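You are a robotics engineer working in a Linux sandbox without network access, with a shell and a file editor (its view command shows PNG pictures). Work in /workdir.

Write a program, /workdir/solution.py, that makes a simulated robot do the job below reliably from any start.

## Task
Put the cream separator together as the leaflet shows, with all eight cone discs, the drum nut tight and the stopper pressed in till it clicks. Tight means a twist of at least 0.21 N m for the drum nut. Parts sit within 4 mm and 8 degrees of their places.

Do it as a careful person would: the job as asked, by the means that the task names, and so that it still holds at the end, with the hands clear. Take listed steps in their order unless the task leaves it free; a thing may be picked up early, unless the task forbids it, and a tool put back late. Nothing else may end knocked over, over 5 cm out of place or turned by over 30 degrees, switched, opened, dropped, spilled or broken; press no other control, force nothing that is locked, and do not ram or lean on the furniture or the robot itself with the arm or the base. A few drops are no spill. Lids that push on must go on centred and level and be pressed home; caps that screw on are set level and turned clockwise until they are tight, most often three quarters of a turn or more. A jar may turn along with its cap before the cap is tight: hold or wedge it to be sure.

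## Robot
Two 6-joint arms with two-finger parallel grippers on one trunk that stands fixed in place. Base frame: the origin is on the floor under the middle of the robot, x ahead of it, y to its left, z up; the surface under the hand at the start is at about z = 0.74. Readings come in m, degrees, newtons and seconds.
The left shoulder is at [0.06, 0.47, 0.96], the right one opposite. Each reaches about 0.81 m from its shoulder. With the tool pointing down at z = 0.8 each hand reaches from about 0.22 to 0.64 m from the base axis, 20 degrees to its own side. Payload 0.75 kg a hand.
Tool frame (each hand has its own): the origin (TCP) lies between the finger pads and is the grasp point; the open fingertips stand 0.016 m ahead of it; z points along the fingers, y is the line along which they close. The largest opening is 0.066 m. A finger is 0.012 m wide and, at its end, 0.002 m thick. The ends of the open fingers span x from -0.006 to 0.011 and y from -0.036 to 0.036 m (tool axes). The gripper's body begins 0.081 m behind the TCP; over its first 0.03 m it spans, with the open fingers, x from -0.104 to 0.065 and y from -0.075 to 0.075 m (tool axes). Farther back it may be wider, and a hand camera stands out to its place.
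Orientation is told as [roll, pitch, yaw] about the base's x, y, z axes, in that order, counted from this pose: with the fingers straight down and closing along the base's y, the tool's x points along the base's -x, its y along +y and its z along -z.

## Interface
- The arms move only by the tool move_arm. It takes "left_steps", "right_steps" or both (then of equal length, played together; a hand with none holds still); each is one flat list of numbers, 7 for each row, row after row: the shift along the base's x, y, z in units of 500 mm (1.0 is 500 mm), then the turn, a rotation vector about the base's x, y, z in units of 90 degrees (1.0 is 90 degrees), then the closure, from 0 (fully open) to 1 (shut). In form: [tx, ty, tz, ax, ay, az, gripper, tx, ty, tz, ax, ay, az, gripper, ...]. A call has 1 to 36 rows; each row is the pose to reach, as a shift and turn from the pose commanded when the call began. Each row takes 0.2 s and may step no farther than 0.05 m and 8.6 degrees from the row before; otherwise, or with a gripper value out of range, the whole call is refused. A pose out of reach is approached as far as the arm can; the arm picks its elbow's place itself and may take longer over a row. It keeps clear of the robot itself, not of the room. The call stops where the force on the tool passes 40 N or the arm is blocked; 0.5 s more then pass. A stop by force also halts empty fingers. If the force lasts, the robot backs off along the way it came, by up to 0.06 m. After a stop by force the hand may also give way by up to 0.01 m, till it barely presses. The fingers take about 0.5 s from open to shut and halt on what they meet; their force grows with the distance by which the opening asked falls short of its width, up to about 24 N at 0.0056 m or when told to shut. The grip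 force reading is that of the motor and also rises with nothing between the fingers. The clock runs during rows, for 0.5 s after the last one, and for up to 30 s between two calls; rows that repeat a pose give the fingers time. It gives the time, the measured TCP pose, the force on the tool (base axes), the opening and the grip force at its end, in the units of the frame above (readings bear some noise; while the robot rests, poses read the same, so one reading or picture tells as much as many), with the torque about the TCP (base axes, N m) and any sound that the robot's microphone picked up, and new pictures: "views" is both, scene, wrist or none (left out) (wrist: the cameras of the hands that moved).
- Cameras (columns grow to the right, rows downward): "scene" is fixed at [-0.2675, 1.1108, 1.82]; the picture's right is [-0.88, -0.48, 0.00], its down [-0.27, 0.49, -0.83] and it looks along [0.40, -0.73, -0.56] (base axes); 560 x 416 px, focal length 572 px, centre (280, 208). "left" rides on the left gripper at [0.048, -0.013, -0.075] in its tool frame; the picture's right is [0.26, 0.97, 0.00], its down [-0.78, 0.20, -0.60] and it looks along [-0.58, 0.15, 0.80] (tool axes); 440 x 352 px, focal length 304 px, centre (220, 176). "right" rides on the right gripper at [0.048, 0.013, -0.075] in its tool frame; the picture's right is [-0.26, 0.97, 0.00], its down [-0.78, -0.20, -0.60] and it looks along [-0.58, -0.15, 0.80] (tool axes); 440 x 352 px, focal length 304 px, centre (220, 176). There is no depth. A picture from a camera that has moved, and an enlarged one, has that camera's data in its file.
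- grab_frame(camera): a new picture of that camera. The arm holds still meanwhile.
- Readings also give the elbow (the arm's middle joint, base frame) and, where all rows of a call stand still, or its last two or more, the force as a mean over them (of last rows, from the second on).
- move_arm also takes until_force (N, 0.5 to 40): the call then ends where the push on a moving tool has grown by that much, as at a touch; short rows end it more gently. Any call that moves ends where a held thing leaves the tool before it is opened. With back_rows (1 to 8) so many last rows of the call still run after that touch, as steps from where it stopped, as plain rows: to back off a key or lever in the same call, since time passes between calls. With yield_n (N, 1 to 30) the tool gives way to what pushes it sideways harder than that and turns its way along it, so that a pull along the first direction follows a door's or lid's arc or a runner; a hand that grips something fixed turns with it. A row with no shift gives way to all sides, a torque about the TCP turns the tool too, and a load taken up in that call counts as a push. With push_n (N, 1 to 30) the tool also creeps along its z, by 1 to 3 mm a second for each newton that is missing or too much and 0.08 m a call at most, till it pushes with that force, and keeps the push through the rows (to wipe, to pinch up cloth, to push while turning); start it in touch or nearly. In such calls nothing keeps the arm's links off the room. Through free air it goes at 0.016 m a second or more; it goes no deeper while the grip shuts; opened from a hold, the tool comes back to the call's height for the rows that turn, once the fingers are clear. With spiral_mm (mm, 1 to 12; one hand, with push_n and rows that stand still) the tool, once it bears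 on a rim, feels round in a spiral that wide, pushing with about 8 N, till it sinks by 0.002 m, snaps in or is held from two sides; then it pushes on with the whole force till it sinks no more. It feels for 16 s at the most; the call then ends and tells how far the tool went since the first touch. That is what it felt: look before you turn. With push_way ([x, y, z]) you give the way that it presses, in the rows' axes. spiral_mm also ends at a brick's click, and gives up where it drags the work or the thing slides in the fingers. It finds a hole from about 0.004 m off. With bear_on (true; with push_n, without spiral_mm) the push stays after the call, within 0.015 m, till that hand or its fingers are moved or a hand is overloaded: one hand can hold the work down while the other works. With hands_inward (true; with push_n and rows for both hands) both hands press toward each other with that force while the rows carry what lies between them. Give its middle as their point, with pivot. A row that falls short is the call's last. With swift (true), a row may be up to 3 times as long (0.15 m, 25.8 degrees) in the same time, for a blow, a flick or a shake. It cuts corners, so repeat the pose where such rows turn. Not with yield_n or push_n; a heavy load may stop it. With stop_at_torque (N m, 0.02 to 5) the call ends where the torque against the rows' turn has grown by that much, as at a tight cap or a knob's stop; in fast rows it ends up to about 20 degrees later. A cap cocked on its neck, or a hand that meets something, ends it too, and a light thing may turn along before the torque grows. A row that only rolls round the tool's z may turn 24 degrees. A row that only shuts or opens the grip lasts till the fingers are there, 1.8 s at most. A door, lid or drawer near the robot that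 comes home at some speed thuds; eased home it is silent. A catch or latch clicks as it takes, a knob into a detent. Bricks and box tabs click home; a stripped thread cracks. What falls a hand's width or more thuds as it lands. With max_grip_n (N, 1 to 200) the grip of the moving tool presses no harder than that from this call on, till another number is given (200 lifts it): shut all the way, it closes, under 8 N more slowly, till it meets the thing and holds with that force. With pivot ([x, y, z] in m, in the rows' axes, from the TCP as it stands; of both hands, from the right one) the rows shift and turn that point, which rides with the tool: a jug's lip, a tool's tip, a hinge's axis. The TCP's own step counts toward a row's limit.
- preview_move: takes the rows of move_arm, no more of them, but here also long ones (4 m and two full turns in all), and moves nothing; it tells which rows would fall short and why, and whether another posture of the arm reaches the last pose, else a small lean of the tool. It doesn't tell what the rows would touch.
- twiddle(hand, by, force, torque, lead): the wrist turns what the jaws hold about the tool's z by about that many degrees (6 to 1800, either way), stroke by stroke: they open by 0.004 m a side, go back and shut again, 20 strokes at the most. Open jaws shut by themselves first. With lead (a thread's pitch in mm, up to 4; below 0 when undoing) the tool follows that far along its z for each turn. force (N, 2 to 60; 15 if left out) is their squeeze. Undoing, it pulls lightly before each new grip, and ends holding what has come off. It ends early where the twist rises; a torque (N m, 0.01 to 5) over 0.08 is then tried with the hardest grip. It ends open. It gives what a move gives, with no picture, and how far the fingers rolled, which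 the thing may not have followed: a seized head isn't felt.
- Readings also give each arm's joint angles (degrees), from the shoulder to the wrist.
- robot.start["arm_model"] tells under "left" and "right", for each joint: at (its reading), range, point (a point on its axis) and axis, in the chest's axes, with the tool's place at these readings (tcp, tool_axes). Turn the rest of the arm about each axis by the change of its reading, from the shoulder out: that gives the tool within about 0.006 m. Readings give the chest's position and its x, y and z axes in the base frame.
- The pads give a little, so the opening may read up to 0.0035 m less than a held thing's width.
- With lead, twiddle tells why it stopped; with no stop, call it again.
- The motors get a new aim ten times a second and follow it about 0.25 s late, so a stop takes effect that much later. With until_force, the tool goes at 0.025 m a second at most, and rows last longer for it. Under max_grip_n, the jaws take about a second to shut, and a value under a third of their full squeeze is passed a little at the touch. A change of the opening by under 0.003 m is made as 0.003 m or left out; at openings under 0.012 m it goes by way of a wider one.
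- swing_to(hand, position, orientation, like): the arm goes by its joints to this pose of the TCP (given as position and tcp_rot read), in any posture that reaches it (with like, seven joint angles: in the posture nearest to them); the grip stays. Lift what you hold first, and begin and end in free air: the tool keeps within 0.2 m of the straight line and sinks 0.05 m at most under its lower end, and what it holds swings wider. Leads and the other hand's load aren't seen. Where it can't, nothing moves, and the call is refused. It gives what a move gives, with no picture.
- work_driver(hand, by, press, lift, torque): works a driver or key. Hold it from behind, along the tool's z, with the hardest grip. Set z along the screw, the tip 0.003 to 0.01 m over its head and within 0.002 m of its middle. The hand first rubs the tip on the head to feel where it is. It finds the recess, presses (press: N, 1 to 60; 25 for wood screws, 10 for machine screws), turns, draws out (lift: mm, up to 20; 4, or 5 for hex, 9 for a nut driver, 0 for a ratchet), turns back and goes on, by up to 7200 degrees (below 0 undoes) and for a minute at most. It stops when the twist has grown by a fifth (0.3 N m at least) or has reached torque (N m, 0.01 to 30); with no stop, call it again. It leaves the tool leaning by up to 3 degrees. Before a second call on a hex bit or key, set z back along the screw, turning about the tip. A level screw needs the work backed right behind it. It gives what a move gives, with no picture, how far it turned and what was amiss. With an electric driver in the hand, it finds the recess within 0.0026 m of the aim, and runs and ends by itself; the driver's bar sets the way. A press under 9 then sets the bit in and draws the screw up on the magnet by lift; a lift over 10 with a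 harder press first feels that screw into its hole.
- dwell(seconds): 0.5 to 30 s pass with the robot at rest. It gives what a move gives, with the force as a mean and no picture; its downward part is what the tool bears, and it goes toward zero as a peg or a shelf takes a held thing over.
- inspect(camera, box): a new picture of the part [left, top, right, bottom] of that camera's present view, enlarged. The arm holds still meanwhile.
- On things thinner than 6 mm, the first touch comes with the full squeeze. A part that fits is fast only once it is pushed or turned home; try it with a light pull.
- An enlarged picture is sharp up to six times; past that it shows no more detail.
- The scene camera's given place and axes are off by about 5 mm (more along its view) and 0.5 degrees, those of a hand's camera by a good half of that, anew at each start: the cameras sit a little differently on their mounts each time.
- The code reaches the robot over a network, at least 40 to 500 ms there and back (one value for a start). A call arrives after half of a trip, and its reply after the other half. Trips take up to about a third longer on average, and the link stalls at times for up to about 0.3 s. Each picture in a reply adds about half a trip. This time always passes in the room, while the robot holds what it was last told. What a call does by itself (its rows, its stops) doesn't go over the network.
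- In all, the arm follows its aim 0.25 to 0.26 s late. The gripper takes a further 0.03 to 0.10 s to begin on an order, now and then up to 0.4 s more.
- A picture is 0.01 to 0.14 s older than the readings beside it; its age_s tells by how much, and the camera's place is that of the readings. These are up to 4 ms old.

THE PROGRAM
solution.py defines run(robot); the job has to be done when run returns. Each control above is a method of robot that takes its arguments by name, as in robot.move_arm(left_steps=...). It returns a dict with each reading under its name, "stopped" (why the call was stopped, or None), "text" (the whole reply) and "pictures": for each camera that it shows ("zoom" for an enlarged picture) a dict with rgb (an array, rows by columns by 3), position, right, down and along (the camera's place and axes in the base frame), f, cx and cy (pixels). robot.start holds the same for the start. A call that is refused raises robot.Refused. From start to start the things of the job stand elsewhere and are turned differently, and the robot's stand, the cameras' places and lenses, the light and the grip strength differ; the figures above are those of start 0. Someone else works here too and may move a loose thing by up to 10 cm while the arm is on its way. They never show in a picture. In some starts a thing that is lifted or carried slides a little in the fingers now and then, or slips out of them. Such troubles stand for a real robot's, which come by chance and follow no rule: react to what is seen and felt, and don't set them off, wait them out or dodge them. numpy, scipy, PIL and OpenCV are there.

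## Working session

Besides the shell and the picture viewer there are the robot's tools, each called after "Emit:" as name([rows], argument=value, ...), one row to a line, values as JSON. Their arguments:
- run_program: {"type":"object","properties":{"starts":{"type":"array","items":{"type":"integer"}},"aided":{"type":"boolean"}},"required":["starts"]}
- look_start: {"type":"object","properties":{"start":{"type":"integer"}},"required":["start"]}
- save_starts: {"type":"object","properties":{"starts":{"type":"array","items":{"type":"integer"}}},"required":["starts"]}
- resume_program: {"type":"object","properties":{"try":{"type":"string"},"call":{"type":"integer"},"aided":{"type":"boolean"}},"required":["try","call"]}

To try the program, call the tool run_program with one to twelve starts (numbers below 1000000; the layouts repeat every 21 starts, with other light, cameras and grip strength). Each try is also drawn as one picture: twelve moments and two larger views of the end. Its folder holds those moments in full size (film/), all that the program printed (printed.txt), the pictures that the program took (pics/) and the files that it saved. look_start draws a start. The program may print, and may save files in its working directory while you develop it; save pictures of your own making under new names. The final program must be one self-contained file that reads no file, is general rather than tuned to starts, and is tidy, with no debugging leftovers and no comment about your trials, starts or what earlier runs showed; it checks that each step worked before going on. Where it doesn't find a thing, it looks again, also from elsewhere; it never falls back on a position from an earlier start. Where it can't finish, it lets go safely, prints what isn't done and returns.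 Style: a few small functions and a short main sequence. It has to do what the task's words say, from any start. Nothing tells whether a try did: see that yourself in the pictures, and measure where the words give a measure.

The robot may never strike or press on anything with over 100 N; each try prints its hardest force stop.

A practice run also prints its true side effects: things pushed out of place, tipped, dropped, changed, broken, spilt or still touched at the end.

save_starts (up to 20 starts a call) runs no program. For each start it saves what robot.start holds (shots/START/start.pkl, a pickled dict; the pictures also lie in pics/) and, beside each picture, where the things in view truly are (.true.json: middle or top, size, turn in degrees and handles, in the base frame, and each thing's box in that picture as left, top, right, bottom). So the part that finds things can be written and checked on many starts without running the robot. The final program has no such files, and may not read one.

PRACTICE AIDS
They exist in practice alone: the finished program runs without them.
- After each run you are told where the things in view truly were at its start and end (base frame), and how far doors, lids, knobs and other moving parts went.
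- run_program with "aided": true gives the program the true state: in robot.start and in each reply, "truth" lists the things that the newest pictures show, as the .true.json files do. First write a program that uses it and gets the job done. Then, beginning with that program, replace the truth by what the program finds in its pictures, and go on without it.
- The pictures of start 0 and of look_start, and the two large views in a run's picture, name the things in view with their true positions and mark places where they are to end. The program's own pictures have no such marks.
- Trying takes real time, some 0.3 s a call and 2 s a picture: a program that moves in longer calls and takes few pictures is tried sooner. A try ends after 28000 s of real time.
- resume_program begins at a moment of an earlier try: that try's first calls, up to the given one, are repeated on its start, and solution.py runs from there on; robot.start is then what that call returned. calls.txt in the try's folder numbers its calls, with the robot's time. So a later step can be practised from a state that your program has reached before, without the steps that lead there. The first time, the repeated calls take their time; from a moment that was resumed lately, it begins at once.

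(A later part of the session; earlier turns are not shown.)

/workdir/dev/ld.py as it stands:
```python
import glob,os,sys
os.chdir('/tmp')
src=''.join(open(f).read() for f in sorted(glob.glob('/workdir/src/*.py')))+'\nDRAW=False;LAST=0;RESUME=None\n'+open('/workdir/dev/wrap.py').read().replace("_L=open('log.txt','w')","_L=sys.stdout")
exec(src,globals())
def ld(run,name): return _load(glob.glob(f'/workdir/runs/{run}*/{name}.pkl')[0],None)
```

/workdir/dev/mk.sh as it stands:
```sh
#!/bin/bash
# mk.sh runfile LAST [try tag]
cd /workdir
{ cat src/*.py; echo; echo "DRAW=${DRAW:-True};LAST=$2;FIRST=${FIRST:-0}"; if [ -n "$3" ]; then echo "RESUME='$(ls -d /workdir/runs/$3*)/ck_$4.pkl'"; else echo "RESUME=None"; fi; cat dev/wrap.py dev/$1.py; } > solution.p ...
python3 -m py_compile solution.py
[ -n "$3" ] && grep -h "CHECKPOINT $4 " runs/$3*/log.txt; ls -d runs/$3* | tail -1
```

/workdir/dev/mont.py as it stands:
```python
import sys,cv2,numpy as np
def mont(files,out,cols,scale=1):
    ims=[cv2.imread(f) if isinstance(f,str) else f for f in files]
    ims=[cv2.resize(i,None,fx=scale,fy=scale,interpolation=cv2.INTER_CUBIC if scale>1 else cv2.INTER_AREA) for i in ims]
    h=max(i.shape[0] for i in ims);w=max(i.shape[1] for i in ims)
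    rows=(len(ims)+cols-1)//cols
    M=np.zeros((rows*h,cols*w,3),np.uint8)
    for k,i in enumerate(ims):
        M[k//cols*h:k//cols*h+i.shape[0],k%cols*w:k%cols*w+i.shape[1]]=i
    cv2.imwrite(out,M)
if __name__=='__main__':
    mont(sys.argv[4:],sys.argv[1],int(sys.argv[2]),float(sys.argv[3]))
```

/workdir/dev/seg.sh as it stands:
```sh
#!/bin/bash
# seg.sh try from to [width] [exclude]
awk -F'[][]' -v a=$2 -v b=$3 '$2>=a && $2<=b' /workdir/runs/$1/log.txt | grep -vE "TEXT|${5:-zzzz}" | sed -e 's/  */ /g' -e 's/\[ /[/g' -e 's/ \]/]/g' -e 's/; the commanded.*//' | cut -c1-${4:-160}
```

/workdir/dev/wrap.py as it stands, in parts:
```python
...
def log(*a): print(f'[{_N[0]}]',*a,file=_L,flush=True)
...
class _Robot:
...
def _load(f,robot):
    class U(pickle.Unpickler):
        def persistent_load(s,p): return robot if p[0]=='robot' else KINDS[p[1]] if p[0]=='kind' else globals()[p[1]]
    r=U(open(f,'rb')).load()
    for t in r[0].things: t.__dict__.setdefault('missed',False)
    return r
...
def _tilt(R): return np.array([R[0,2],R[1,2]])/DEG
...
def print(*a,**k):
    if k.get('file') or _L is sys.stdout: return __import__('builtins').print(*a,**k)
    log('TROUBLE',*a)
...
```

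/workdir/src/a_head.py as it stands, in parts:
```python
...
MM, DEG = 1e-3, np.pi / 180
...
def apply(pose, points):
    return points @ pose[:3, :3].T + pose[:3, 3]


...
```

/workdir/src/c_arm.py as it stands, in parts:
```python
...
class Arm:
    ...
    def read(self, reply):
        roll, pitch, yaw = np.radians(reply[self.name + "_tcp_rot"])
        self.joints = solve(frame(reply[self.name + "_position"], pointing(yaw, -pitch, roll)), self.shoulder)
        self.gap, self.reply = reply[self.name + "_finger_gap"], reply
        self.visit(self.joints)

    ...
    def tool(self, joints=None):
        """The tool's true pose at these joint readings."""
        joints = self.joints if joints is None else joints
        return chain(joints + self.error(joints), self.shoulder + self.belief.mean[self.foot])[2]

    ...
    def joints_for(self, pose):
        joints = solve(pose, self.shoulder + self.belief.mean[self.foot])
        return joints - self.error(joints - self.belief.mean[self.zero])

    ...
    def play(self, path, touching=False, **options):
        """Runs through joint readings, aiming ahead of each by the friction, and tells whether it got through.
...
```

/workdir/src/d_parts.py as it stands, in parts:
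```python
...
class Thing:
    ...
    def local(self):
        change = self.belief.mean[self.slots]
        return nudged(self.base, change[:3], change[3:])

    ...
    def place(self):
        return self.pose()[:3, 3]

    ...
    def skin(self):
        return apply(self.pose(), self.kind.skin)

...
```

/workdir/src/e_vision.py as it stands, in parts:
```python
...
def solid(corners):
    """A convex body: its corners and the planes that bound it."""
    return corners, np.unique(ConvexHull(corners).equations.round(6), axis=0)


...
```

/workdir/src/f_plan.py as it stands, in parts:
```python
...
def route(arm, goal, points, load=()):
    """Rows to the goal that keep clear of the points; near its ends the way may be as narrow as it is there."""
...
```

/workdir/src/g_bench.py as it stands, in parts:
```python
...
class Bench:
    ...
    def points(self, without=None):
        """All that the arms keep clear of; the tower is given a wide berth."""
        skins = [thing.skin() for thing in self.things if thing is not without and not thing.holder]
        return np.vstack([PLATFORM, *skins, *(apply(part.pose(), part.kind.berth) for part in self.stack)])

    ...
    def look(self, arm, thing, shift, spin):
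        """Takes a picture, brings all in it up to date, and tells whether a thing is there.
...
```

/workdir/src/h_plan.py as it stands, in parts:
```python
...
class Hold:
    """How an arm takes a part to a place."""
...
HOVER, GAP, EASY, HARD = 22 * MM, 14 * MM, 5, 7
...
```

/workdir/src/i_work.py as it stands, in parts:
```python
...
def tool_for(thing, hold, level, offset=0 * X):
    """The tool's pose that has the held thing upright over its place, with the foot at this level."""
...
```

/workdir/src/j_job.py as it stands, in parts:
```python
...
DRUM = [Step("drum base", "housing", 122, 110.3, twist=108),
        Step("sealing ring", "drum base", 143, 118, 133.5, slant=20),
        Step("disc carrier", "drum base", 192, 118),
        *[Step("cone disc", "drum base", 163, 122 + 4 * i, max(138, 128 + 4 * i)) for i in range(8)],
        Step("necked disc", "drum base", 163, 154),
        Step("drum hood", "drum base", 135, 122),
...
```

Emit:
run_program(starts=[0,4,8], aided=true)

```text
start 0: the program ran to its end; ended at 632 s after 268 calls; force stops 0; side effects: none; picture: runs/038_start0/film.png
truly, at the start (base frame, m): drum base middle [0.257, -0.197, 0.787], turned -101.0 degrees; sealing ring middle [0.329, -0.301, 0.754], turned -83.0 degrees; disc carrier middle [0.436, -0.054, 0.769], turned -20.0 degrees; cone disc middle [0.239, 0.172, 0.771], turned -88.0 degrees; cone disc middle [0.243, 0.086, 0.771], turned -88.0 degrees; cone disc middle [0.246, 0.0, 0.771], turned -88.0 degrees; cone disc middle [0.25, -0.086, 0.771], turned -88.0 degrees; cone disc middle [0.325, 0.175, 0.771], turned -88.0 degrees; cone disc middle [0.329, 0.089, 0.771], turned -88.0 degrees; cone disc middle [0.332, 0.003, 0.771], turned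 -88.0 degrees; cone disc middle [0.336, -0.083, 0.771], turned -88.0 degrees; necked top disc middle [0.615, -0.008, 0.759], turned -7.0 degrees; drum hood middle [0.486, 0.125, 0.777], turned -179.0 degrees; skim milk spout middle [0.352, -0.483, 0.779], turned 139.0 degrees; cream spout middle [0.707, -0.306, 0.756], turned 31.0 degrees; float chamber middle [0.38, -0.819, 0.76], turned -28.0 degrees
truly, at the end (base frame, m): drum base middle [0.473, -0.25, 0.897], turned -87.0 degrees; sealing ring middle [0.472, -0.249, 0.86], turned 29.0 degrees; disc carrier middle [0.436, -0.054, 0.769], turned -20.0 degrees; cone disc middle [0.239, 0.172, 0.771], turned -88.0 degrees; cone disc middle [0.243, 0.086, 0.771], turned -88.0 degrees; cone disc middle [0.246, 0.0, 0.771], turned -88.0 degrees; cone disc middle [0.325, 0.175, 0.771], turned -88.0 degrees; cone disc middle [0.329, 0.089, 0.771], turned -88.0 degrees; cone disc middle [0.332, 0.003, 0.771], turned -88.0 degrees; necked top disc middle [0.615, -0.008, 0.759], turned -7.0 degrees; drum hood middle [0.65, 0.164, 0.771], turned 24.0 degrees; skim milk spout middle [0.352, -0.483, 0.779], turned 139.0 degrees; cream spout middle [0.707, -0.306, 0.756], turned 31.0 degrees; float chamber middle [0.38, -0.819, 0.76], turned -28.0 degrees; milk float middle [0.524, -0.024, 0.749], turned 107.0 degrees; milk tank middle [0.645, -0.622, 0.785], turned 45.0 degrees

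start 4: the program ran to its end; ended at 684 s after 369 calls; force stops 0; side effects: none; picture: runs/038_start4/film.png
truly, at the start (base frame, m): drum base middle [0.311, -0.202, 0.787], turned 31.0 degrees; sealing ring middle [0.33, -0.334, 0.754], turned -89.0 degrees; disc carrier middle [0.597, -0.036, 0.769], turned 110.0 degrees; cone disc middle [0.262, 0.218, 0.771], turned -94.0 degrees; cone disc middle [0.256, 0.132, 0.771], turned -94.0 degrees; cone disc middle [0.25, 0.046, 0.771], turned -94.0 degrees; cone disc middle [0.244, -0.039, 0.771], turned -94.0 degrees; cone disc middle [0.348, 0.212, 0.771], turned -94.0 degrees; cone disc middle [0.342, 0.126, 0.771], turned -94.0 degrees; cone disc middle [0.336, 0.04, 0.771], turned -94.0 degrees; cone disc middle [0.33, -0.046, 0.771], turned -94.0 degrees; necked top disc middle [0.637, -0.193, 0.759], turned 158.0 degrees; drum hood middle [0.581, 0.193, 0.777], turned 161.0 degrees; skim milk spout middle [0.284, -0.502, 0.779], turned -80.0 degrees; cream spout middle [0.481, -0.45, 0.756], turned -62.0 degrees; float chamber middle [0.404, -0.785, 0.76], turned 153.0 degrees
truly, at the end (base frame, m): drum base middle [0.473, -0.25, 0.897], turned 90.0 degrees; disc carrier middle [0.597, -0.036, 0.769], turned 110.0 degrees; cone disc middle [0.262, 0.218, 0.771], turned -94.0 degrees; cone disc middle [0.256, 0.132, 0.771], turned -94.0 degrees; cone disc middle [0.342, 0.126, 0.771], turned -94.0 degrees; cone disc middle [0.336, 0.04, 0.771], turned -94.0 degrees; cone disc middle [0.33, -0.046, 0.771], turned -94.0 degrees; necked top disc middle [0.637, -0.193, 0.759], turned 158.0 degrees; drum hood middle [0.472, -0.251, 0.899], turned 103.0 degrees; skim milk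 spout middle [0.284, -0.502, 0.779], turned -80.0 degrees; cream spout middle [0.418, -0.511, 0.756], turned -58.0 degrees; float chamber middle [0.404, -0.785, 0.76], turned 153.0 degrees; milk float middle [0.458, -0.059, 0.749], turned 30.0 degrees; milk tank middle [0.611, -0.699, 0.785], turned 156.0 degrees; drum nut middle [0.473, -0.25, 0.943], turned 109.0 degrees; tank stopper middle [0.616, -0.443, 0.795], turned -78.0 degrees

start 8: the program ran to its end; ended at 773 s after 334 calls; force stops 0; side effects: none; picture: runs/038_start8/film.png
truly, at the start (base frame, m): drum base middle [0.315, -0.116, 0.787], turned -99.0 degrees; sealing ring middle [0.271, -0.215, 0.754], turned -88.0 degrees; disc carrier middle [0.632, -0.179, 0.769], turned -62.0 degrees; cone disc middle [0.248, 0.249, 0.771], turned -89.0 degrees; cone disc middle [0.249, 0.163, 0.771], turned -89.0 degrees; cone disc middle [0.251, 0.077, 0.771], turned -89.0 degrees; cone disc middle [0.253, -0.009, 0.771], turned -89.0 degrees; cone disc middle [0.334, 0.251, 0.771], turned -89.0 degrees; cone disc middle [0.335, 0.165, 0.771], turned -89.0 degrees; cone disc middle [0.337, 0.079, 0.771], turned -89.0 degrees; cone disc middle [0.339, -0.007, 0.771], turned -89.0 degrees; necked top disc middle [0.556, 0.006, 0.759], turned -94.0 degrees; drum hood middle [0.487, 0.137, 0.777], turned -108.0 degrees; skim milk spout middle [0.278, -0.362, 0.779], turned -91.0 degrees; cream spout middle [0.435, -0.373, 0.756], turned -82.0 degrees; float chamber middle [0.39, -0.578, 0.76], turned -34.0 degrees
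truly, at the end (base frame, m): drum base middle [0.473, -0.15, 0.897], turned -94.0 degrees; disc carrier middle [0.632, -0.179, 0.769], turned -62.0 degrees; cone disc middle [0.248, 0.249, 0.771], turned -89.0 degrees; cone disc middle [0.249, 0.163, 0.771], turned -89.0 degrees; cone disc middle [0.251, 0.077, 0.771], turned -89.0 degrees; cone disc middle [0.253, -0.009, 0.771], turned -89.0 degrees; cone disc middle [0.334, 0.251, 0.771], turned -89.0 degrees; cone disc middle [0.335, 0.165, 0.771], turned -89.0 degrees; cone disc middle [0.337, 0.079, 0.771], turned -89.0 degrees; cone disc middle [0.339, -0.007, 0.771], turned -89.0 degrees; necked top disc middle [0.556, 0.006, 0.759], turned -94.0 degrees; drum hood middle [0.474, -0.15, 0.899], turned 154.0 degrees; skim milk spout middle [0.278, -0.362, 0.779], turned -91.0 degrees; cream spout middle [0.435, -0.373, 0.756], turned -82.0 degrees; float chamber middle [0.39, -0.578, 0.76], turned -34.0 degrees; milk float middle [0.599, 0.128, 0.749], turned -141.0 degrees
```

```bash
cd /workdir; for s in 0 4 8; do echo == $s; grep -E "TROUBLE|GAVE|SEARCH|FOUND|STOPPED|SOUND|ALL DONE|MOVE|BAD|CHECKPOINT|TUCK|thud" runs/038_start$s/log.txt | sed -e 's/  */ /g' | cut -c1-170; done
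```

```text
== 0
[46] CHECKPOINT 0 115s
[46] MOVE drum base [0.257, -0.197, 0.74] right cost 0.3 tilt 0 side 1 az 72 84 to housing [0.474, -0.251]
[76] MOVED True drum base rel [ 0.3 -0.2 113.1] lean [-0.3 -0.3] yaw 11 aside 0.4 over 3.1
[76] CHECKPOINT 1 150s
[76] MOVE sealing ring [0.33, -0.301, 0.752] right cost 3.3 tilt 20 side 1 az 348 96 to drum base [0.474, -0.251]
[125] MOVED True sealing ring rel [ -1.5 1.9 122.6] lean [ 5. -5.2] yaw 111 aside 2.6 over 9.0
[125] TUCK sealing ring rel [ -1.5 1.9 122.6] lean [ 5. -5.2]
[136] TUCKED sealing ring rel [ -0.3 0.6 117.5] lean [-1.2 1.4]
[136] CHECKPOINT 12 234s
[136] MOVE drum hood [0.488, 0.124, 0.739] right cost 1.7 tilt 50 side 1 az 60 312 to drum base [0.474, -0.251]
[152] STOPPED stopped in row 5 (right hand): the held thing left the tool; the commanded pose is now the measured one
[152] TROUBLE the right arm stopped: stopped in row 5 (right hand): the held thing left the tool; the commanded pose is now the measured one
[160] look l free BAD sup 0.03/652 ch [0. 0. 0. 0. 0. 0.] drum hood rel [ 13.6 375.5 -0.7] lean [0. 0.] | 
[162] look l free BAD sup 0.01/616 ch [0. 0. 0. 0. 0. 0.] drum hood rel [ 13.6 375.5 -0.7] lean [0. 0.] | 
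[164] look l free BAD sup -0.00/618 ch [0. 0. 0. 0. 0. 0.] drum hood rel [ 13.6 375.5 -0.7] lean [0. 0.] | 
[164] SEARCH drum hood [0.488, 0.124, 0.739]
[263] GAVE UP the drum hood was not found
== 4
[46] CHECKPOINT 0 109s
[46] MOVE drum base [0.308, -0.2, 0.74] right cost 0.4 tilt 0 side 1 az 348 84 to housing [0.47, -0.248]
[89] MOVED True drum base rel [ -0.7 -0.2 113.3] lean [-0.4 0. ] yaw 71 aside 0.9 over 3.3
[89] CHECKPOINT 1 146s
[89] MOVE sealing ring [0.328, -0.333, 0.752] right cost 3.4 tilt 20 side 1 az 348 72 to drum base [0.469, -0.248]
[143] MOVED True sealing ring rel [ -0.1 1.4 118. ] lean [-0.7 0.1] yaw 84 aside 1.3 over 0.4
[143] CHECKPOINT 12 197s
[143] MOVE drum hood [0.578, 0.196, 0.739] left cost 3.9 tilt 10 side 1 az 336 312 to mark [0.44, 0.05]
[188] MOVED True drum hood rel [-28.5 297.1 -0.6] lean [0.2 0.2] yaw -26 aside 1.7 over -0.5
[188] MOVE drum hood [0.441, 0.049, 0.739] right cost 0.6 tilt 20 side 1 az 48 24 to drum base [0.47, -0.248]
[233] MOVED True drum hood rel [ 0.9 -0.3 121.9] lean [-0.4 0. ] yaw -49 aside 1.0 over 0.2
[233] CHECKPOINT 13 264s
[233] MOVE drum nut [0.578, -0.314, 0.74] right cost 1.7 tilt -10 side 1 az 336 36 to drum base [0.47, -0.248]
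[353] STOPPED stopped in row 18 (right hand): the torque grew by the amount asked; the commanded pose is now the measured one
[359] STOPPED stopped in row 3 (right hand): the torque grew by the amount asked; the commanded pose is now the measured one
[365] MOVED True drum nut rel [ -0.6 0.7 197.4] lean [-0. -1.2] yaw -3 aside 0.2 over 0.2
[365] STEP 14 ALL DONE
== 8
[46] CHECKPOINT 0 111s
[46] MOVE drum base [0.314, -0.115, 0.74] right cost 0.4 tilt 10 side 1 az 0 84 to housing [0.473, -0.149]
[87] MOVED True drum base rel [ -1.1 -0.2 113.1] lean [-0.2 0.1] yaw 16 aside 1.2 over 3.0
[87] CHECKPOINT 1 155s
[87] MOVE sealing ring [0.271, -0.214, 0.752] right cost 3.0 tilt 20 side -1 az 192 12 to drum base [0.472, -0.149]
[132] MOVED True sealing ring rel [ 12.8 -4.7 121.1] lean [-5.9 2.2] yaw 178 aside 14.6 over 7.0
[132] TUCK sealing ring rel [ 12.8 -4.7 121.1] lean [-5.9 2.2]
[135] look r free BAD sup 0.15/380 ch [-0. -0.1 -0.1 -0. 0. 0. ] sealing ring rel [ 12.8 -4.7 121. ] lean [-5.9 2.2] | base:0.19/1150/2 disc:0.41/192/2
[144] look r free BAD sup 0.45/431 ch [0. 0. 0. 0. 0. 0.] sealing ring rel [ -1.1 0.5 118. ] lean [0. 0.] | 
[146] TUCKED sealing ring rel [ 4.7 1.2 121.2] lean [-10.3 -2.3]
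[146] TUCK sealing ring rel [ 4.7 1.2 121.2] lean [-10.3 -2.3]
[159] TUCKED sealing ring rel [ -0.2 0.3 118.8] lean [0.7 1. ]
[159] CHECKPOINT 12 249s
[159] MOVE drum hood [0.487, 0.138, 0.739] right cost 2.1 tilt 50 side 1 az 60 324 to drum base [0.472, -0.149]
[207] MOVED True drum hood rel [ 1.5 -0.3 122.8] lean [-0.9 0.3] yaw -93 aside 1.9 over 1.4
[207] CHECKPOINT 13 296s
[207] MOVE drum nut [0.595, -0.274, 0.74] right cost 1.1 tilt 20 side 1 az 24 60 to drum base [0.472, -0.149]
[314] STOPPED stopped in row 20 (right hand): the torque grew by the amount asked; the commanded pose is now the measured one
[324] STOPPED stopped in row 3 (right hand): the torque grew by the amount asked; the commanded pose is now the measured one
[330] MOVED True drum nut rel [ 0. 0.7 197.7] lean [-0.2 -0.9] yaw -6 aside 0.5 over 0.4
[330] STEP 14 ALL DONE
```

```bash
cd /workdir; dev/seg.sh 038_start0 136 160 190; cat runs/038_start0/calls.txt | sed -n 145,156p | cut -c1-200; ls runs/038_start0 | head -80 | tr '\n' ' '
```

```text
[136] look r free sup 0.80/430 ch [-0.5 0.3 -0.5 -1.4 -1.2 0.] sealing ring rel [-0.3 0.6 117.5] lean [-1.2 1.4] | 
[136] truth [0.472, -0.249, 0.86] [0.858, 0.862] yaw 29.0 tilt 0 est [0.4737, -0.2507, 0.8595] 112
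[136] TUCKED sealing ring rel [-0.3 0.6 117.5] lean [-1.2 1.4]
[136] CHECKPOINT 12 234s
[136] STEP 12 drum hood
[136] MOVE drum hood [0.488, 0.124, 0.739] right cost 1.7 tilt 50 side 1 az 60 312 to drum base [0.474, -0.251]
[137] grip 66.0 -> 66.0 0.1 moved [-0.1 -0.2 0.3]
[138] go right [53. 59. 47. 14. 25. -17.] err [-2. 2.1 5.] 1.8s
[139] look r free sup 0.69/420 ch [2.6 2.8 -0.2 -0. 0.2 -0.2] drum hood rel [16.3 378.3 -0.9] lean [-0. -0.] | 
[139] truth [0.486, 0.125, 0.777] [0.74, 0.815] yaw -179.0 tilt 0 est [0.4903, 0.127, 0.7766] 0
[140] straight to z 94.6 err [-1. 0.8 1.] F [-14.0, -16.4, 3.4] gap 54.0 
[141] settle [-0.9 0.9 1.1] -> [0.6 0.8 -0.] rot [0.3 0. -0.4] calls 1 F [-14.9, -18.1, 3.3]
[142] straight to z 73.6 err [-0.3 -0.7 -0.] F [-8.0, -7.5, 3.6] gap 54.0 
[142] settle [-0.3 -0.7 -0.1] -> [-0.3 -0.7 -0.1] rot [-0.3 0. 0.1] calls 0 F [-8.0, -7.5, 3.6]
[143] look r free sup 0.50/591 ch [-1.6 -2. 0.5 -0.1 0.2 -0.6] drum hood rel [14.6 376.2 -0.5] lean [0.2 0.] | 
[143] truth [0.486, 0.125, 0.777] [0.74, 0.815] yaw -179.0 tilt 0 est [0.4889, 0.125, 0.777] -1
[148] settle [0.9 0.8 -2.4] -> [0.9 1.7 1.7] rot [-0.7 0.7 0.] calls 5 F [-6.9, -8.3, 3.7]
[149] grip 0.0 -> 36.2 23.7 moved [-0.3 0.5 0.2]
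[151] look r held sup 0.65/498 ch [2.1 0.6 -3.2 -0.3 0.5 0.2] drum hood rel [13.8 371.9 19.5] lean [0.4 0.5] | 
[151] truth [0.488, 0.124, 0.797] [0.759, 0.834] yaw -179.0 tilt 0 est [0.4882, 0.121, 0.797] -1
[152] STOPPED stopped in row 5 (right hand): the held thing left the tool
[152] TROUBLE the right arm stopped: stopped in row 5 (right hand): the held thing left the tool
[154] grip 10.0 -> 10.0 0.0 moved [-0.5 -1.3 -1.4]
[156] grip 66.0 -> 66.0 0.1 moved [-0. -0.6 -0.2]
[159] go left [-38. 26. 86. -2. 58. 12.] err [4.7 2.7 1.1] 4.4s
[160] look l free BAD sup 0.03/652 ch [0. 0. 0. 0. 0. 0.] drum hood rel [13.6 375.5 -0.7] lean [0. 0.] | 
[160] truth [0.65, 0.164, 0.771] [0.719, 0.823] yaw 24.0 tilt 112 est [0.4877, 0.1242, 0.7768] 0
145 330.8 s move_arm
146 331.9 s move_arm
147 332.9 s move_arm
148 333.9 s move_arm
149 335.7 s move_arm
150 337.4 s move_arm
151 338.4 s move_arm
152 341.7 s move_arm
153 342.6 s move_arm
154 343.9 s move_arm
155 346.2 s move_arm
156 347.9 s move_arm
calls.txt ck_0.pkl ck_1.pkl ck_12.pkl film film.png log.txt look_0050.jpg look_0053.jpg look_0056.jpg look_0058.jpg look_0063.jpg look_0070.jpg look_0076.jpg look_0079.jpg look_0086.jpg look_0093.jpg look_0096.jpg look_0105.jpg look_0111.jpg look_0114.jpg look_0125.jpg look_0127.jpg look_0136.jpg look_0139.jpg look_0143.jpg look_0151.jpg look_0160.jpg look_0162.jpg look_0164.jpg pics printed.txt sag.pkl solution.py tour.pkl v_0050.pkl v_0053.pkl v_0056.pkl v_0058.pkl v_0063.pkl v_0070.pkl v_0076.pkl v_0079.pkl v_0086.pkl v_0093.pkl v_0096.pkl v_0105.pkl v_0111.pkl v_0114.pkl v_0125.pkl v_0127.pkl v_0136.pkl v_0139.pkl v_0143.pkl v_0151.pkl v_0160.pkl v_0162.pkl v_0164.pkl 
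```

View /workdir/runs/038_start0/film.png

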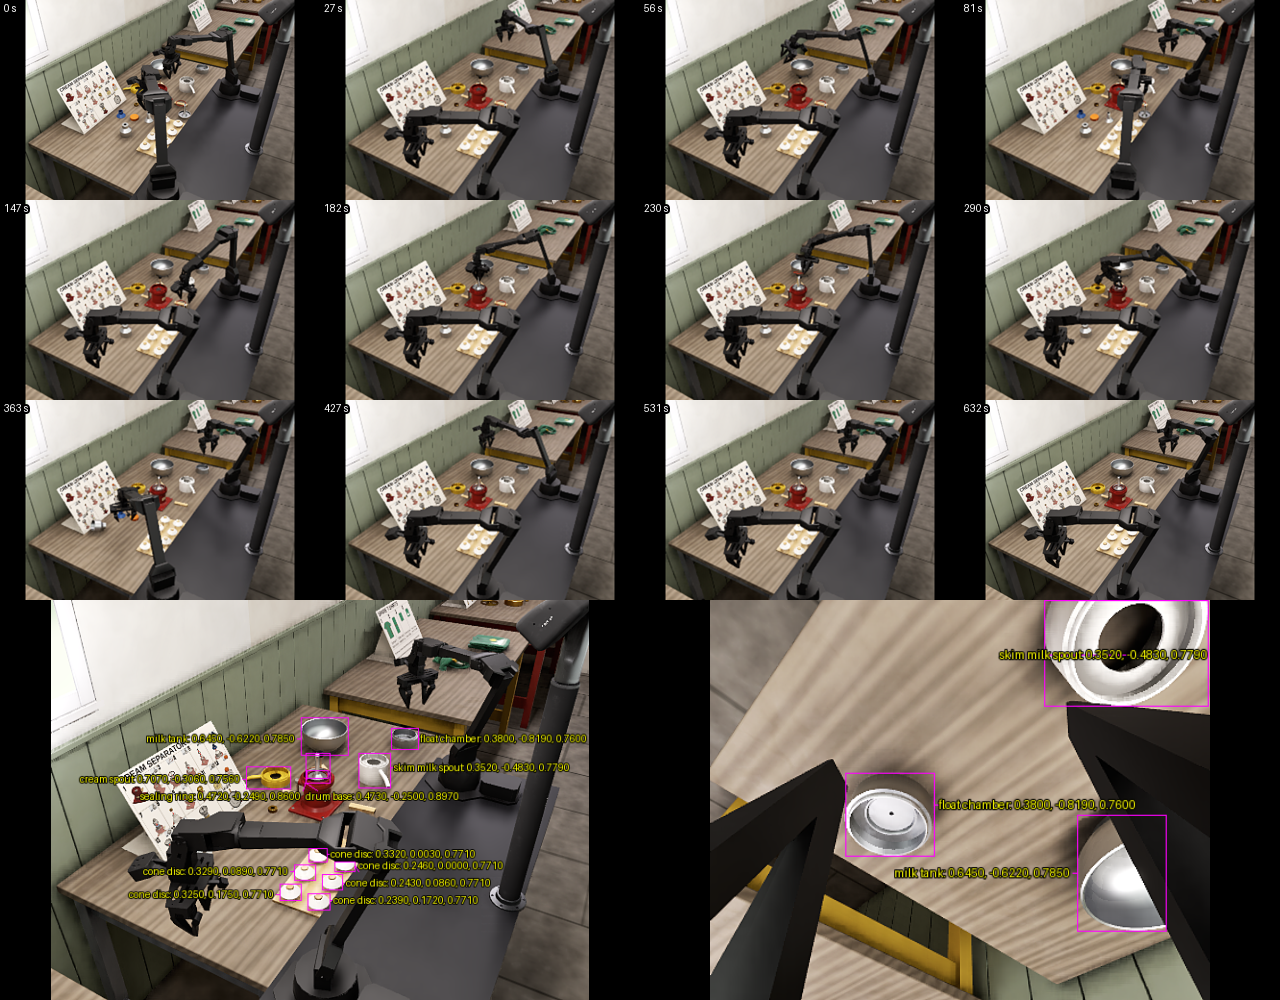

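```bash
cd /workdir; python3 dev/mont.py /tmp/m.png 3 0.6 runs/038_start0/look_0143.jpg runs/038_start0/look_0151.jpg runs/038_start0/look_0160.jpg; grep -h "MOVE drum hood" runs/03[78]*/log.txt | cut -c1-130; grep -c "left the tool" runs/0[23]*/log.txt | grep -v ":0"
```

```text
[677]  MOVE drum hood [0.488, 0.125, 0.739] right cost 1.7 tilt 50 side 1 az 48 108 to drum base [0.474, -0.251]
[601]  MOVE drum hood [0.526, 0.183, 0.739] left cost 4.2 tilt 20 side 1 az 348 312 to mark [0.5, 0.03]
[629]  MOVE drum hood [0.499, 0.029, 0.739] right cost 0.8 tilt 30 side 1 az 48 48 to drum base [0.525, -0.304]
[689]  MOVE drum hood [0.528, -0.303, 0.865] right cost 0.6 tilt 10 side 1 az 36 36 to drum base [0.525, -0.304]
[681]  MOVE drum hood [0.578, 0.195, 0.739] left cost 3.9 tilt 10 side 1 az 336 324 to mark [0.42, 0.05]
[710]  MOVE drum hood [0.421, 0.051, 0.739] right cost 0.6 tilt 20 side 1 az 48 24 to drum base [0.47, -0.248]
[738]  MOVE drum hood [0.422, 0.054, 0.738] right cost 0.6 tilt 20 side 1 az 60 24 to drum base [0.47, -0.248]
[667]  MOVE drum hood [0.525, 0.244, 0.74] left cost 4.2 tilt 20 side 1 az 312 264 to mark [0.28, -0.13]
[697]  MOVE drum hood [0.281, -0.128, 0.74] right cost 0.6 tilt 10 side 1 az 144 48 to drum base [0.522, -0.199]
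[978]  MOVE drum hood [0.434, 0.194, 0.739] left cost 4.1 tilt 10 side 1 az 312 264 to mark [0.28, -0.09]
[1011]  MOVE drum hood [0.28, -0.087, 0.74] right cost 0.6 tilt 10 side 1 az 156 48 to drum base [0.471, -0.144]
[731]  MOVE drum hood [0.461, -0.07, 0.74] right cost 0.6 tilt 0 side 1 az 84 24 to drum base [0.471, -0.254]
[648]  MOVE drum hood [0.488, 0.138, 0.739] right cost 2.0 tilt 50 side 1 az 60 324 to drum base [0.473, -0.15]
[136]  MOVE drum hood [0.488, 0.124, 0.739] right cost 1.7 tilt 50 side 1 az 60 312 to drum base [0.474, -0.251]
[143]  MOVE drum hood [0.578, 0.196, 0.739] left cost 3.9 tilt 10 side 1 az 336 312 to mark [0.44, 0.05]
[188]  MOVE drum hood [0.441, 0.049, 0.739] right cost 0.6 tilt 20 side 1 az 48 24 to drum base [0.47, -0.248]
[159]  MOVE drum hood [0.487, 0.138, 0.739] right cost 2.1 tilt 50 side 1 az 60 324 to drum base [0.472, -0.149]
runs/037_start0/log.txt:6
runs/037_start4/log.txt:9
runs/037_start5/log.txt:3
runs/037_start6/log.txt:6
runs/037_start7/log.txt:3
runs/038_start0/log.txt:3
```

View /tmp/m.png

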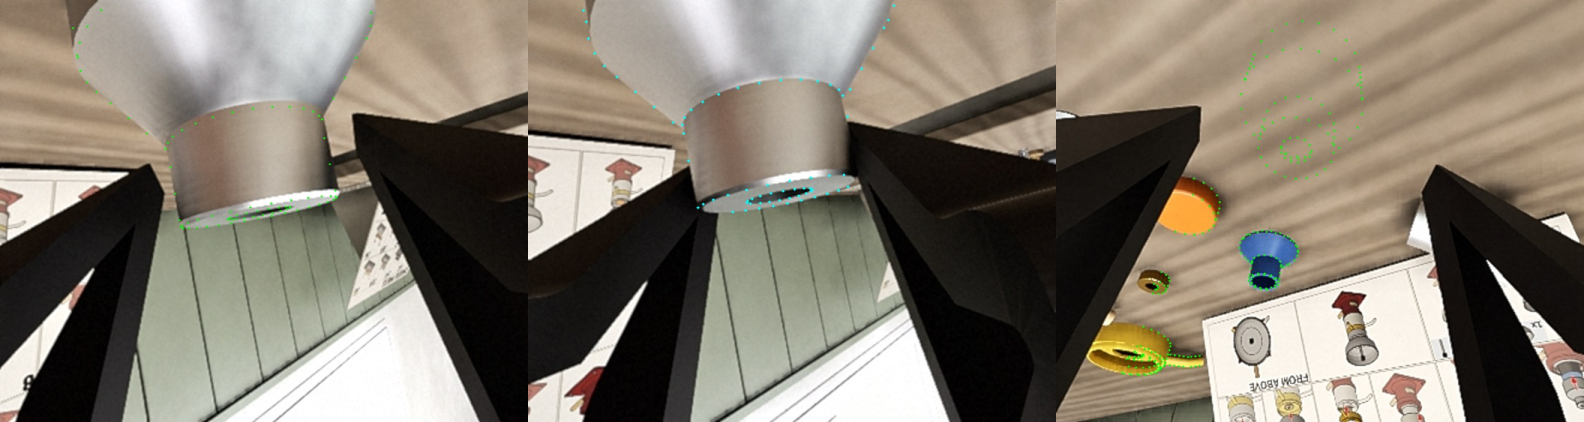

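```bash
cd /workdir; for s in 037_start0 037_start4 037_start5 037_start6 037_start7; do echo == $s; grep -B7 -A14 "STOPPED.*left the tool" runs/$s/log.txt | grep -E "MOVE|STOPPED|truth|grip 0|go |straight|twist|^--" | sed -e 's/  */ /g' -e 's/; the commanded.*//' | cut -c1-130; done
```

```text
== 037_start0
[1398] straight to z 227.7 err [ 1. 1.5 -0.4] F [9.1, 5.5, -0.4] gap 29.8 foot 204.5
[1400] twist az 60 got 60 foot 207.9 F [11.3, 7.6, 0.7] M [0.0, 0.03, -0.1]
[1402] grip 0.0 -> 29.8 23.6 moved [-0.4 -0.2 0.1]
[1404] twist az -12 got -12 foot 204.2 F [-9.6, -4.2, 0.6] M [0.44, -0.18, 0.13]
[1405] STOPPED stopped in row 3 (right hand): the held thing left the tool
[1410] go right [32. 19. 66. 0. 95. 55.] err [ 2.6 -1.6 -10.2] 0.6s
[1411] MOVED False drum nut rel [ 1.1 -0.5 201.3] lean [-2.2 0.8] yaw 13 aside 1.4 over 4.5
[1411] MOVE drum nut [0.475, -0.251, 0.941] right cost 0.7 tilt 0 side 1 az 60 60 to drum base [0.474, -0.25]
[1413] go right [ 29. 22. 73. -1. 83. -31.] err [-5.3 -1.1 0.2] 1.2s
[1415] straight to z 234.0 err [ 0.9 -1.1 1.6] F [1.5, -0.1, 3.8] gap 46.7 
[1421] straight to z 221.1 err [-1.1 -0.5 -3. ] F [6.2, 2.9, 1.8] gap 46.7 
--
[1568] twist az -12 got -10 foot 198.3 F [-10.6, -7.2, 0.3] M [0.2, 0.02, 0.12]
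[1569] straight to z 222.7 err [-0.2 3.3 0.2] F [-8.7, -4.6, -1.9] gap 29.8 foot 198.5
[1571] twist az 60 got 60 foot 198.0 F [-11.1, -4.4, -2.8] M [-0.04, -0.09, -0.08]
[1573] grip 0.0 -> 29.8 23.8 moved [1.7 0.9 0.2]
[1575] STOPPED stopped in row 14 (right hand): the held thing left the tool
[1580] go right [37. 13. 77. -8. 86. 61.] err [ 3.3 -4.5 0.6] 0.5s
[1581] MOVED False drum nut rel [ 0.2 -0. 198. ] lean [ 2.5 -1.1] yaw -59 aside 0.3 over 1.2
[1581] MOVE drum nut [0.474, -0.25, 0.938] right cost 0.8 tilt 0 side 1 az 60 60 to drum base [0.474, -0.25]
[1583] go right [ 27. 24. 70. 3. 87. -33.] err [-5.4 2.4 -0. ] 1.4s
[1585] straight to z 229.6 err [-1.5 -0.8 -0.5] F [14.1, 8.5, 2.1] gap 46.7 
[1587] straight to z 216.7 err [-1.4 -1.5 0.1] F [-3.3, -0.1, 2.5] gap 46.7 
== 037_start4
[721] straight to z 73.6 err [ 0.9 -1.2 -0.7] F [-0.2, -0.6, 3.0] gap 54.0 
[723] truth [0.424, 0.049, 0.777] [0.74, 0.815] yaw 145.0 tilt 0 est [0.42, 0.0509, 0.7763] -12
[729] grip 0.0 -> 36.2 32.4 moved [ 0.1 0.4 -0. ]
[730] STOPPED stopped in row 4 (right hand): the held thing left the tool
[737] go left [-50. 26. 85. -0. 57. -3.] err [5.3 2. 2.2] 4.5s
[738] truth [0.425, 0.052, 0.777] [0.74, 0.815] yaw 153.0 tilt 0 est [0.422, 0.0538, 0.7757] -11
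[738] MOVED False drum hood rel [-47.7 302. -1.8] lean [0.1 0.2] yaw -12 aside 305.8 over -123.7
[738] MOVE drum hood [0.422, 0.054, 0.738] right cost 0.6 tilt 20 side 1 az 60 24 to drum base [0.47, -0.248]
[742] go right [55. 53. 48. 0. 58. -9.] err [ 1.6 -1.1 -1. ] 4.7s
[743] truth [0.425, 0.052, 0.777] [0.74, 0.815] yaw 153.0 tilt 0 est [0.4217, 0.0542, 0.7755] -11
[744] straight to z 94.2 err [ 3. -1. 1.] F [1.8, 1.9, 4.2] gap 54.0 
--
[1465] straight to z 80.3 err [-2. 0.9 -1.2] F [2.8, -1.4, 3.2] gap 21.5 
[1477] grip 0.0 -> 5.2 33.4 moved [ 1. -0.8 0.6]
[1480] STOPPED stopped in row 7 (right hand): the held thing left the tool
[1485] go right [-20. 49. 41. -2. 89. 24.] err [-2.5 -2.1 -3.4] 0.6s
[1487] go right [-25. 35. 68. 3. 66. -31.] err [ 3.8 2.6 -1.2] 1.0s
[1489] go right [-10. 38. 68. -21. 64. 64.] err [-1.3 -2.8 1.5] 1.1s
[1491] go right [ -9. 37. 62. -11. 76. 60.] err [-0.1 -0.7 0. ] 0.6s
[1493] go right [-21. 35. 60. -2. 83. -0.] err [4.2 2.5 4.8] 0.8s
[1495] go right [-41. 39. 62. 39. 72. 88.] err [-6.2 2.2 -7.4] 1.4s
--
[1506] straight to z 80.4 err [0.4 2. 1. ] F [0.9, -0.6, 3.6] gap 21.8 
[1518] grip 0.0 -> 4.6 32.8 moved [ 1.3 -0. 0.8]
[1521] STOPPED stopped in row 6 (right hand): the held thing left the tool
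[1526] go right [-29. 41. 57. 2. 91. 15.] err [-1.4 0.5 -1.1] 0.6s
[1528] go right [-31. 31. 74. -2. 74. -59.] err [ 4.4 -0.1 2.4] 1.1s
[1530] go right [-29. 20. 94. -1. 55. -9.] err [-0.7 -4.5 0.9] 1.0s
[1532] go right [-27. 19. 87. -2. 72. -7.] err [-0.3 0.7 0.3] 0.7s
[1534] go right [-14. 19. 91. -11. 63. 58.] err [1.3 1.2 6.4] 0.7s
[1536] go right [-42. 19. 92. 8. 65. -74.] err [ 0.5 0.2 -3.6] 1.1s
== 037_start5
[992] twist az 120 got 119 foot 197.3 F [-10.2, -11.0, 0.0] M [0.03, -0.22, 0.26]
[993] straight to z 211.3 err [-1.3 0.5 -0.5] F [-2.6, -1.2, 0.2] gap 24.8 foot 197.3
[995] twist az 192 got -170 foot 195.1 F [9.4, 8.8, -0.3] M [-0.17, 0.1, -0.09]
[999] grip 0.0 -> 25.1 29.7 moved [-0.2 0. 0. ]
[1001] STOPPED stopped in row 14 (right hand): the held thing left the tool
[1006] go right [ 44. 29. 55. -31. 91. -98.] err [ 1. -1.8 2.8] 0.6s
[1007] MOVED False drum nut rel [ -0.1 0.7 197.2] lean [-0.2 -0.6] yaw -119 aside 0.5 over -0.2
[1007] MOVE drum nut [0.522, -0.198, 0.937] right cost 1.1 tilt 10 side 1 az 60 60 to drum base [0.522, -0.199]
[1009] go right [ 29. 31. 59. 4. 81. -27.] err [1.3 0.7 2. ] 1.7s
[1011] straight to z 230.4 err [ 0.5 0.8 -1.7] F [15.1, 9.2, 1.2] gap 46.9 
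[1013] straight to z 217.5 err [ 0.7 -1. 2.4] F [0.7, 0.9, 4.2] gap 46.9 
== 037_start6
[1178] twist az -12 got -12 foot 201.0 F [-9.2, -11.3, -0.1] M [0.05, 0.04, 0.11]
[1179] straight to z 226.2 err [ 0.7 -0.1 -0.5] F [-10.3, -11.0, -3.4] gap 29.7 foot 201.0
[1181] twist az 60 got 60 foot 201.9 F [-11.5, -7.9, -2.4] M [0.01, -0.11, -0.12]
[1183] grip 0.0 -> 29.4 26.0 moved [0.2 0.3 0.1]
[1185] STOPPED stopped in row 4 (right hand): the held thing left the tool
[1190] go right [37. 15. 72. -0. 82. -8.] err [-1. 2.6 0.6] 0.5s
[1191] MOVED False drum nut rel [ 1.8 1.6 199.8] lean [-2.3 -0.8] yaw 21 aside 1.3 over 3.0
[1191] MOVE drum nut [0.472, -0.143, 0.94] right cost 0.9 tilt 0 side 1 az 60 60 to drum base [0.471, -0.144]
[1193] go right [ 39. 35. 52. -3. 91. -18.] err [ 1.9 -2.1 -0.2] 0.4s
[1195] straight to z 233.1 err [ 0.5 -0.2 -0.4] F [4.2, 2.1, 4.5] gap 46.9 
[1196] straight to z 220.2 err [0.3 0.9 1.3] F [1.7, 1.2, 5.2] gap 46.9 
--
[1323] twist az -12 got 17 foot 197.3 F [-1.1, 0.0, 0.0] M [-0.18, 0.04, -0.16]
[1324] straight to z 222.4 err [-1.5 -0.1 -0.2] F [-11.4, -8.2, -2.8] gap 29.9 foot 197.7
[1326] twist az 60 got 60 foot 195.7 F [-13.4, -8.8, -3.6] M [-0.03, -0.1, -0.11]
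[1332] grip 0.0 -> 29.7 25.8 moved [0.2 0.1 0.1]
[1334] STOPPED stopped in row 8 (right hand): the held thing left the tool
[1339] go right [42. 16. 71. -5. 83. 21.] err [2.4 0.4 0.7] 0.5s
[1340] MOVED False drum nut rel [ 0.5 0.4 198. ] lean [-1.8 -0.6] yaw -18 aside 0.4 over 1.0
[1340] MOVE drum nut [0.471, -0.144, 0.938] right cost 1.0 tilt 0 side 1 az 60 60 to drum base [0.471, -0.144]
[1342] go right [ 39. 35. 53. -3. 91. -18.] err [-3.9 1.1 -0.3] 0.7s
[1344] straight to z 229.3 err [ 0.7 0.9 -2.3] F [4.6, 3.9, 4.7] gap 46.9 
[1346] straight to z 216.4 err [ 1. -0.7 -2.8] F [13.8, 12.0, 2.2] gap 46.9 
== 037_start7
[1035] twist az -24 got -25 foot 198.2 F [-6.0, -4.8, 0.0] M [0.11, -0.07, 0.11]
[1036] straight to z 218.4 err [ 1.5 -1. -0.4] F [5.0, 0.6, 3.1] gap 24.9 foot 198.4
[1038] twist az 48 got 48 foot 198.7 F [-9.6, -3.2, -0.9] M [0.0, -0.12, -0.07]
[1042] grip 0.0 -> 26.4 26.8 moved [0.3 0. 0.1]
[1044] STOPPED stopped in row 5 (right hand): the held thing left the tool
[1049] go right [28. 3. 89. 2. 76. 6.] err [ 0.4 0.6 -0.3] 0.6s
[1050] MOVED False drum nut rel [ 0.5 -0.3 198.3] lean [-1.4 -0.5] yaw -85 aside 0.1 over 1.3
[1050] MOVE drum nut [0.471, -0.254, 0.938] right cost 1.0 tilt 0 side 1 az 60 60 to drum base [0.47, -0.254]
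[1052] go right [ 28. 20. 76. 2. 81. -31.] err [-1.4 -0.2 1.1] 0.8s
[1054] straight to z 230.4 err [ 1.3 -0.5 1. ] F [1.1, 0.3, 3.7] gap 46.9 
[1058] straight to z 217.5 err [ 0.5 -1.1 -0.1] F [-1.0, -0.4, 3.0] gap 46.9 
```

```bash
cd /workdir; cat > /tmp/q.py <<'EOF'
exec(open('/workdir/dev/ld.py').read())
b,arm,pic,t,a=ld('038_start0','v_0151')
h=Hold(0,50*DEG,1,60*DEG,312*DEG,arm,DRUM[12].place(b))
goal=arm.joints_for(tool_for(t,h,h.place.top+HOVER))
rows=route(arm,goal,b.points(),[solid(apply(t.local(),t.kind.skin[::3]))])
print(len(rows))
for r in [arm.joints]+rows[:12]:
    p=arm.tool(r)@t.local();print((r/DEG).round(),(p[:3,3]-[0,0,.74]).round(3).tolist(),_tilt(p).round())
EOF
python3 /tmp/q.py; cat runs/038_start0/printed.txt | head
```

```text
41
[ 53.  62.  43.  13.  26. -16.] [0.49, 0.124, 0.019] [-0.  0.]
[ 53.  61.  43.  12.  27. -16.] [0.49, 0.124, 0.032] [-0.  0.]
[ 53.  59.  43.  12.  30. -15.] [0.488, 0.123, 0.057] [-0.  0.]
[ 53.  56.  43.  11.  33. -14.] [0.487, 0.122, 0.082] [-0.  0.]
[ 53.  54.  43.  11.  35. -14.] [0.484, 0.12, 0.107] [-0.  0.]
[ 53.  51.  43.  10.  38. -13.] [0.481, 0.116, 0.132] [0. 0.]
[ 53.  49.  42.  10.  40. -12.] [0.478, 0.112, 0.157] [0. 0.]
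[ 53.  47.  42.   9.  43. -12.] [0.474, 0.107, 0.181] [-0.  0.]
[ 53.  44.  42.   9.  45. -11.] [0.47, 0.1, 0.205] [-0.  0.]
[ 53.  42.  42.   8.  48. -11.] [0.465, 0.093, 0.229] [-0.  0.]
[ 53.  39.  42.   8.  50. -10.] [0.459, 0.085, 0.253] [-0.  0.]
[53. 37. 42.  7. 53. -9.] [0.453, 0.076, 0.276] [-0.  0.]
[53. 36. 42.  7. 54. -9.] [0.45, 0.071, 0.287] [-0.  0.]
```

```bash
cd /workdir; cat > dev/r11.py <<'EOF'
def run(robot):
    robot=_Robot(robot)
    b,arm,pic,t,a=_load('/workdir/runs/038_start0/v_0151.pkl',robot);_B[0]=b;_N[0]=151
    h=Hold(0,50*DEG,1,60*DEG,312*DEG,arm,DRUM[12].place(b))
    goal=arm.joints_for(tool_for(t,h,h.place.top+HOVER))
    rows=route(arm,goal,b.points(),[solid(apply(t.local(),t.kind.skin[::3]))])
    try:
        for i in range(8):
            arm.play(rows[i:i+1]);log('row',i,arm.gap,arm.reply['right_finger_force']);b.look(arm,t,(1.5,.6,2.5),(3,4,2));log((t.local()[:3,3]/MM).round(1))
    except Trouble as e: log('GAVE UP',e);b.look(arm,t,(1.5,.6,2.5),(3,4,2))
EOF
dev/mk.sh r11 20
```

```text
runs/038_start8
```

Emit:
resume_program(try="038_start0", call=151, aided=true)

```text
start 0: the program ran to its end; ended at 345 s after 5 calls; force stops 0; side effects: none; picture: runs/039_start0/film.png
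truly, at the start (base frame, m): drum base middle [0.257, -0.197, 0.787], turned -101.0 degrees; sealing ring middle [0.329, -0.301, 0.754], turned -83.0 degrees; disc carrier middle [0.436, -0.054, 0.769], turned -20.0 degrees; cone disc middle [0.239, 0.172, 0.771], turned -88.0 degrees; cone disc middle [0.243, 0.086, 0.771], turned -88.0 degrees; cone disc middle [0.246, 0.0, 0.771], turned -88.0 degrees; cone disc middle [0.25, -0.086, 0.771], turned -88.0 degrees; cone disc middle [0.325, 0.175, 0.771], turned -88.0 degrees; cone disc middle [0.329, 0.089, 0.771], turned -88.0 degrees; cone disc middle [0.332, 0.003, 0.771], turned -88.0 degrees; cone disc middle [0.336, -0.083, 0.771], turned -88.0 degrees; necked top disc middle [0.615, -0.008, 0.759], turned -7.0 degrees; drum hood middle [0.486, 0.125, 0.777], turned -179.0 degrees; skim milk spout middle [0.352, -0.483, 0.779], turned 139.0 degrees; cream spout middle [0.707, -0.306, 0.756], turned 31.0 degrees; float chamber middle [0.38, -0.819, 0.76], turned -28.0 degrees
truly, at the end (base frame, m): drum base middle [0.473, -0.25, 0.897], turned -87.0 degrees; disc carrier middle [0.436, -0.054, 0.769], turned -20.0 degrees; cone disc middle [0.239, 0.172, 0.771], turned -88.0 degrees; cone disc middle [0.243, 0.086, 0.771], turned -88.0 degrees; cone disc middle [0.246, 0.0, 0.771], turned -88.0 degrees; cone disc middle [0.325, 0.175, 0.771], turned -88.0 degrees; cone disc middle [0.329, 0.089, 0.771], turned -88.0 degrees; cone disc middle [0.332, 0.003, 0.771], turned -88.0 degrees; necked top disc middle [0.615, -0.008, 0.759], turned -7.0 degrees; drum hood middle [0.638, 0.211, 0.771], turned 67.0 degrees; skim milk spout middle [0.352, -0.483, 0.779], turned 139.0 degrees; cream spout middle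 [0.707, -0.306, 0.756], turned 31.0 degrees; float chamber middle [0.38, -0.819, 0.76], turned -28.0 degrees; milk tank middle [0.645, -0.622, 0.785], turned 45.0 degrees; tank stopper middle [0.554, -0.42, 0.795], turned -126.0 degrees; drying board middle [0.288, 0.045, 0.762], turned -88.0 degrees
```

```bash
cd /workdir; cat runs/039_start0/log.txt | cut -c1-200; ls runs/039_start0 runs/039_start0/film; python3 dev/mont.py /tmp/m.png 3 0.6 runs/039_start0/look_*.jpg
```

```text
[152] TEXT 
[152] row 0 0.0362 23.9
[153]   look r held  sup 0.63/503 ch [ 1.2  0.2 -1.9 -0.3  0.5  0.3] drum hood rel [ 11.1 370.8  25.5] lean [1.2 1.2] | 
[153]      truth [0.485, 0.122, 0.803] [0.765, 0.841] yaw -179.0 tilt 1 est [0.4859, 0.1203, 0.803] 0
[153] [58.4 -0.2 49. ]
[154] row 1 0.027 0.1
[155] STOPPED stopped in row 1 (right hand): the held thing left the tool; the commanded pose is now the measured one
[155] TEXT stopped in row 1 (right hand): the held thing left the tool; the commanded pose is now the measured one
[155] GAVE UP the right arm stopped: stopped in row 1 (right hand): the held thing left the tool; the commanded pose is now the measured one
[156]   look r held BAD sup 0.09/254 ch [0. 0. 0. 0. 0. 0.] drum hood rel [ 13.2 375.5  62.8] lean [ 0.5 -0.6] | 
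[156]      truth [0.638, 0.211, 0.771] [0.719, 0.823] yaw 67.0 tilt 112 est [0.4877, 0.1238, 0.8403] -1
runs/039_start0:
calls.txt
film
film.png
log.txt
look_0153.jpg
look_0156.jpg
pics
printed.txt
solution.py
v_0153.pkl
v_0156.pkl

runs/039_start0/film:
00_0s.png
01_19s.png
02_43s.png
03_56s.png
04_81s.png
05_136s.png
06_164s.png
07_194s.png
08_230s.png
09_257s.png
10_308s.png
11_345s.png
```

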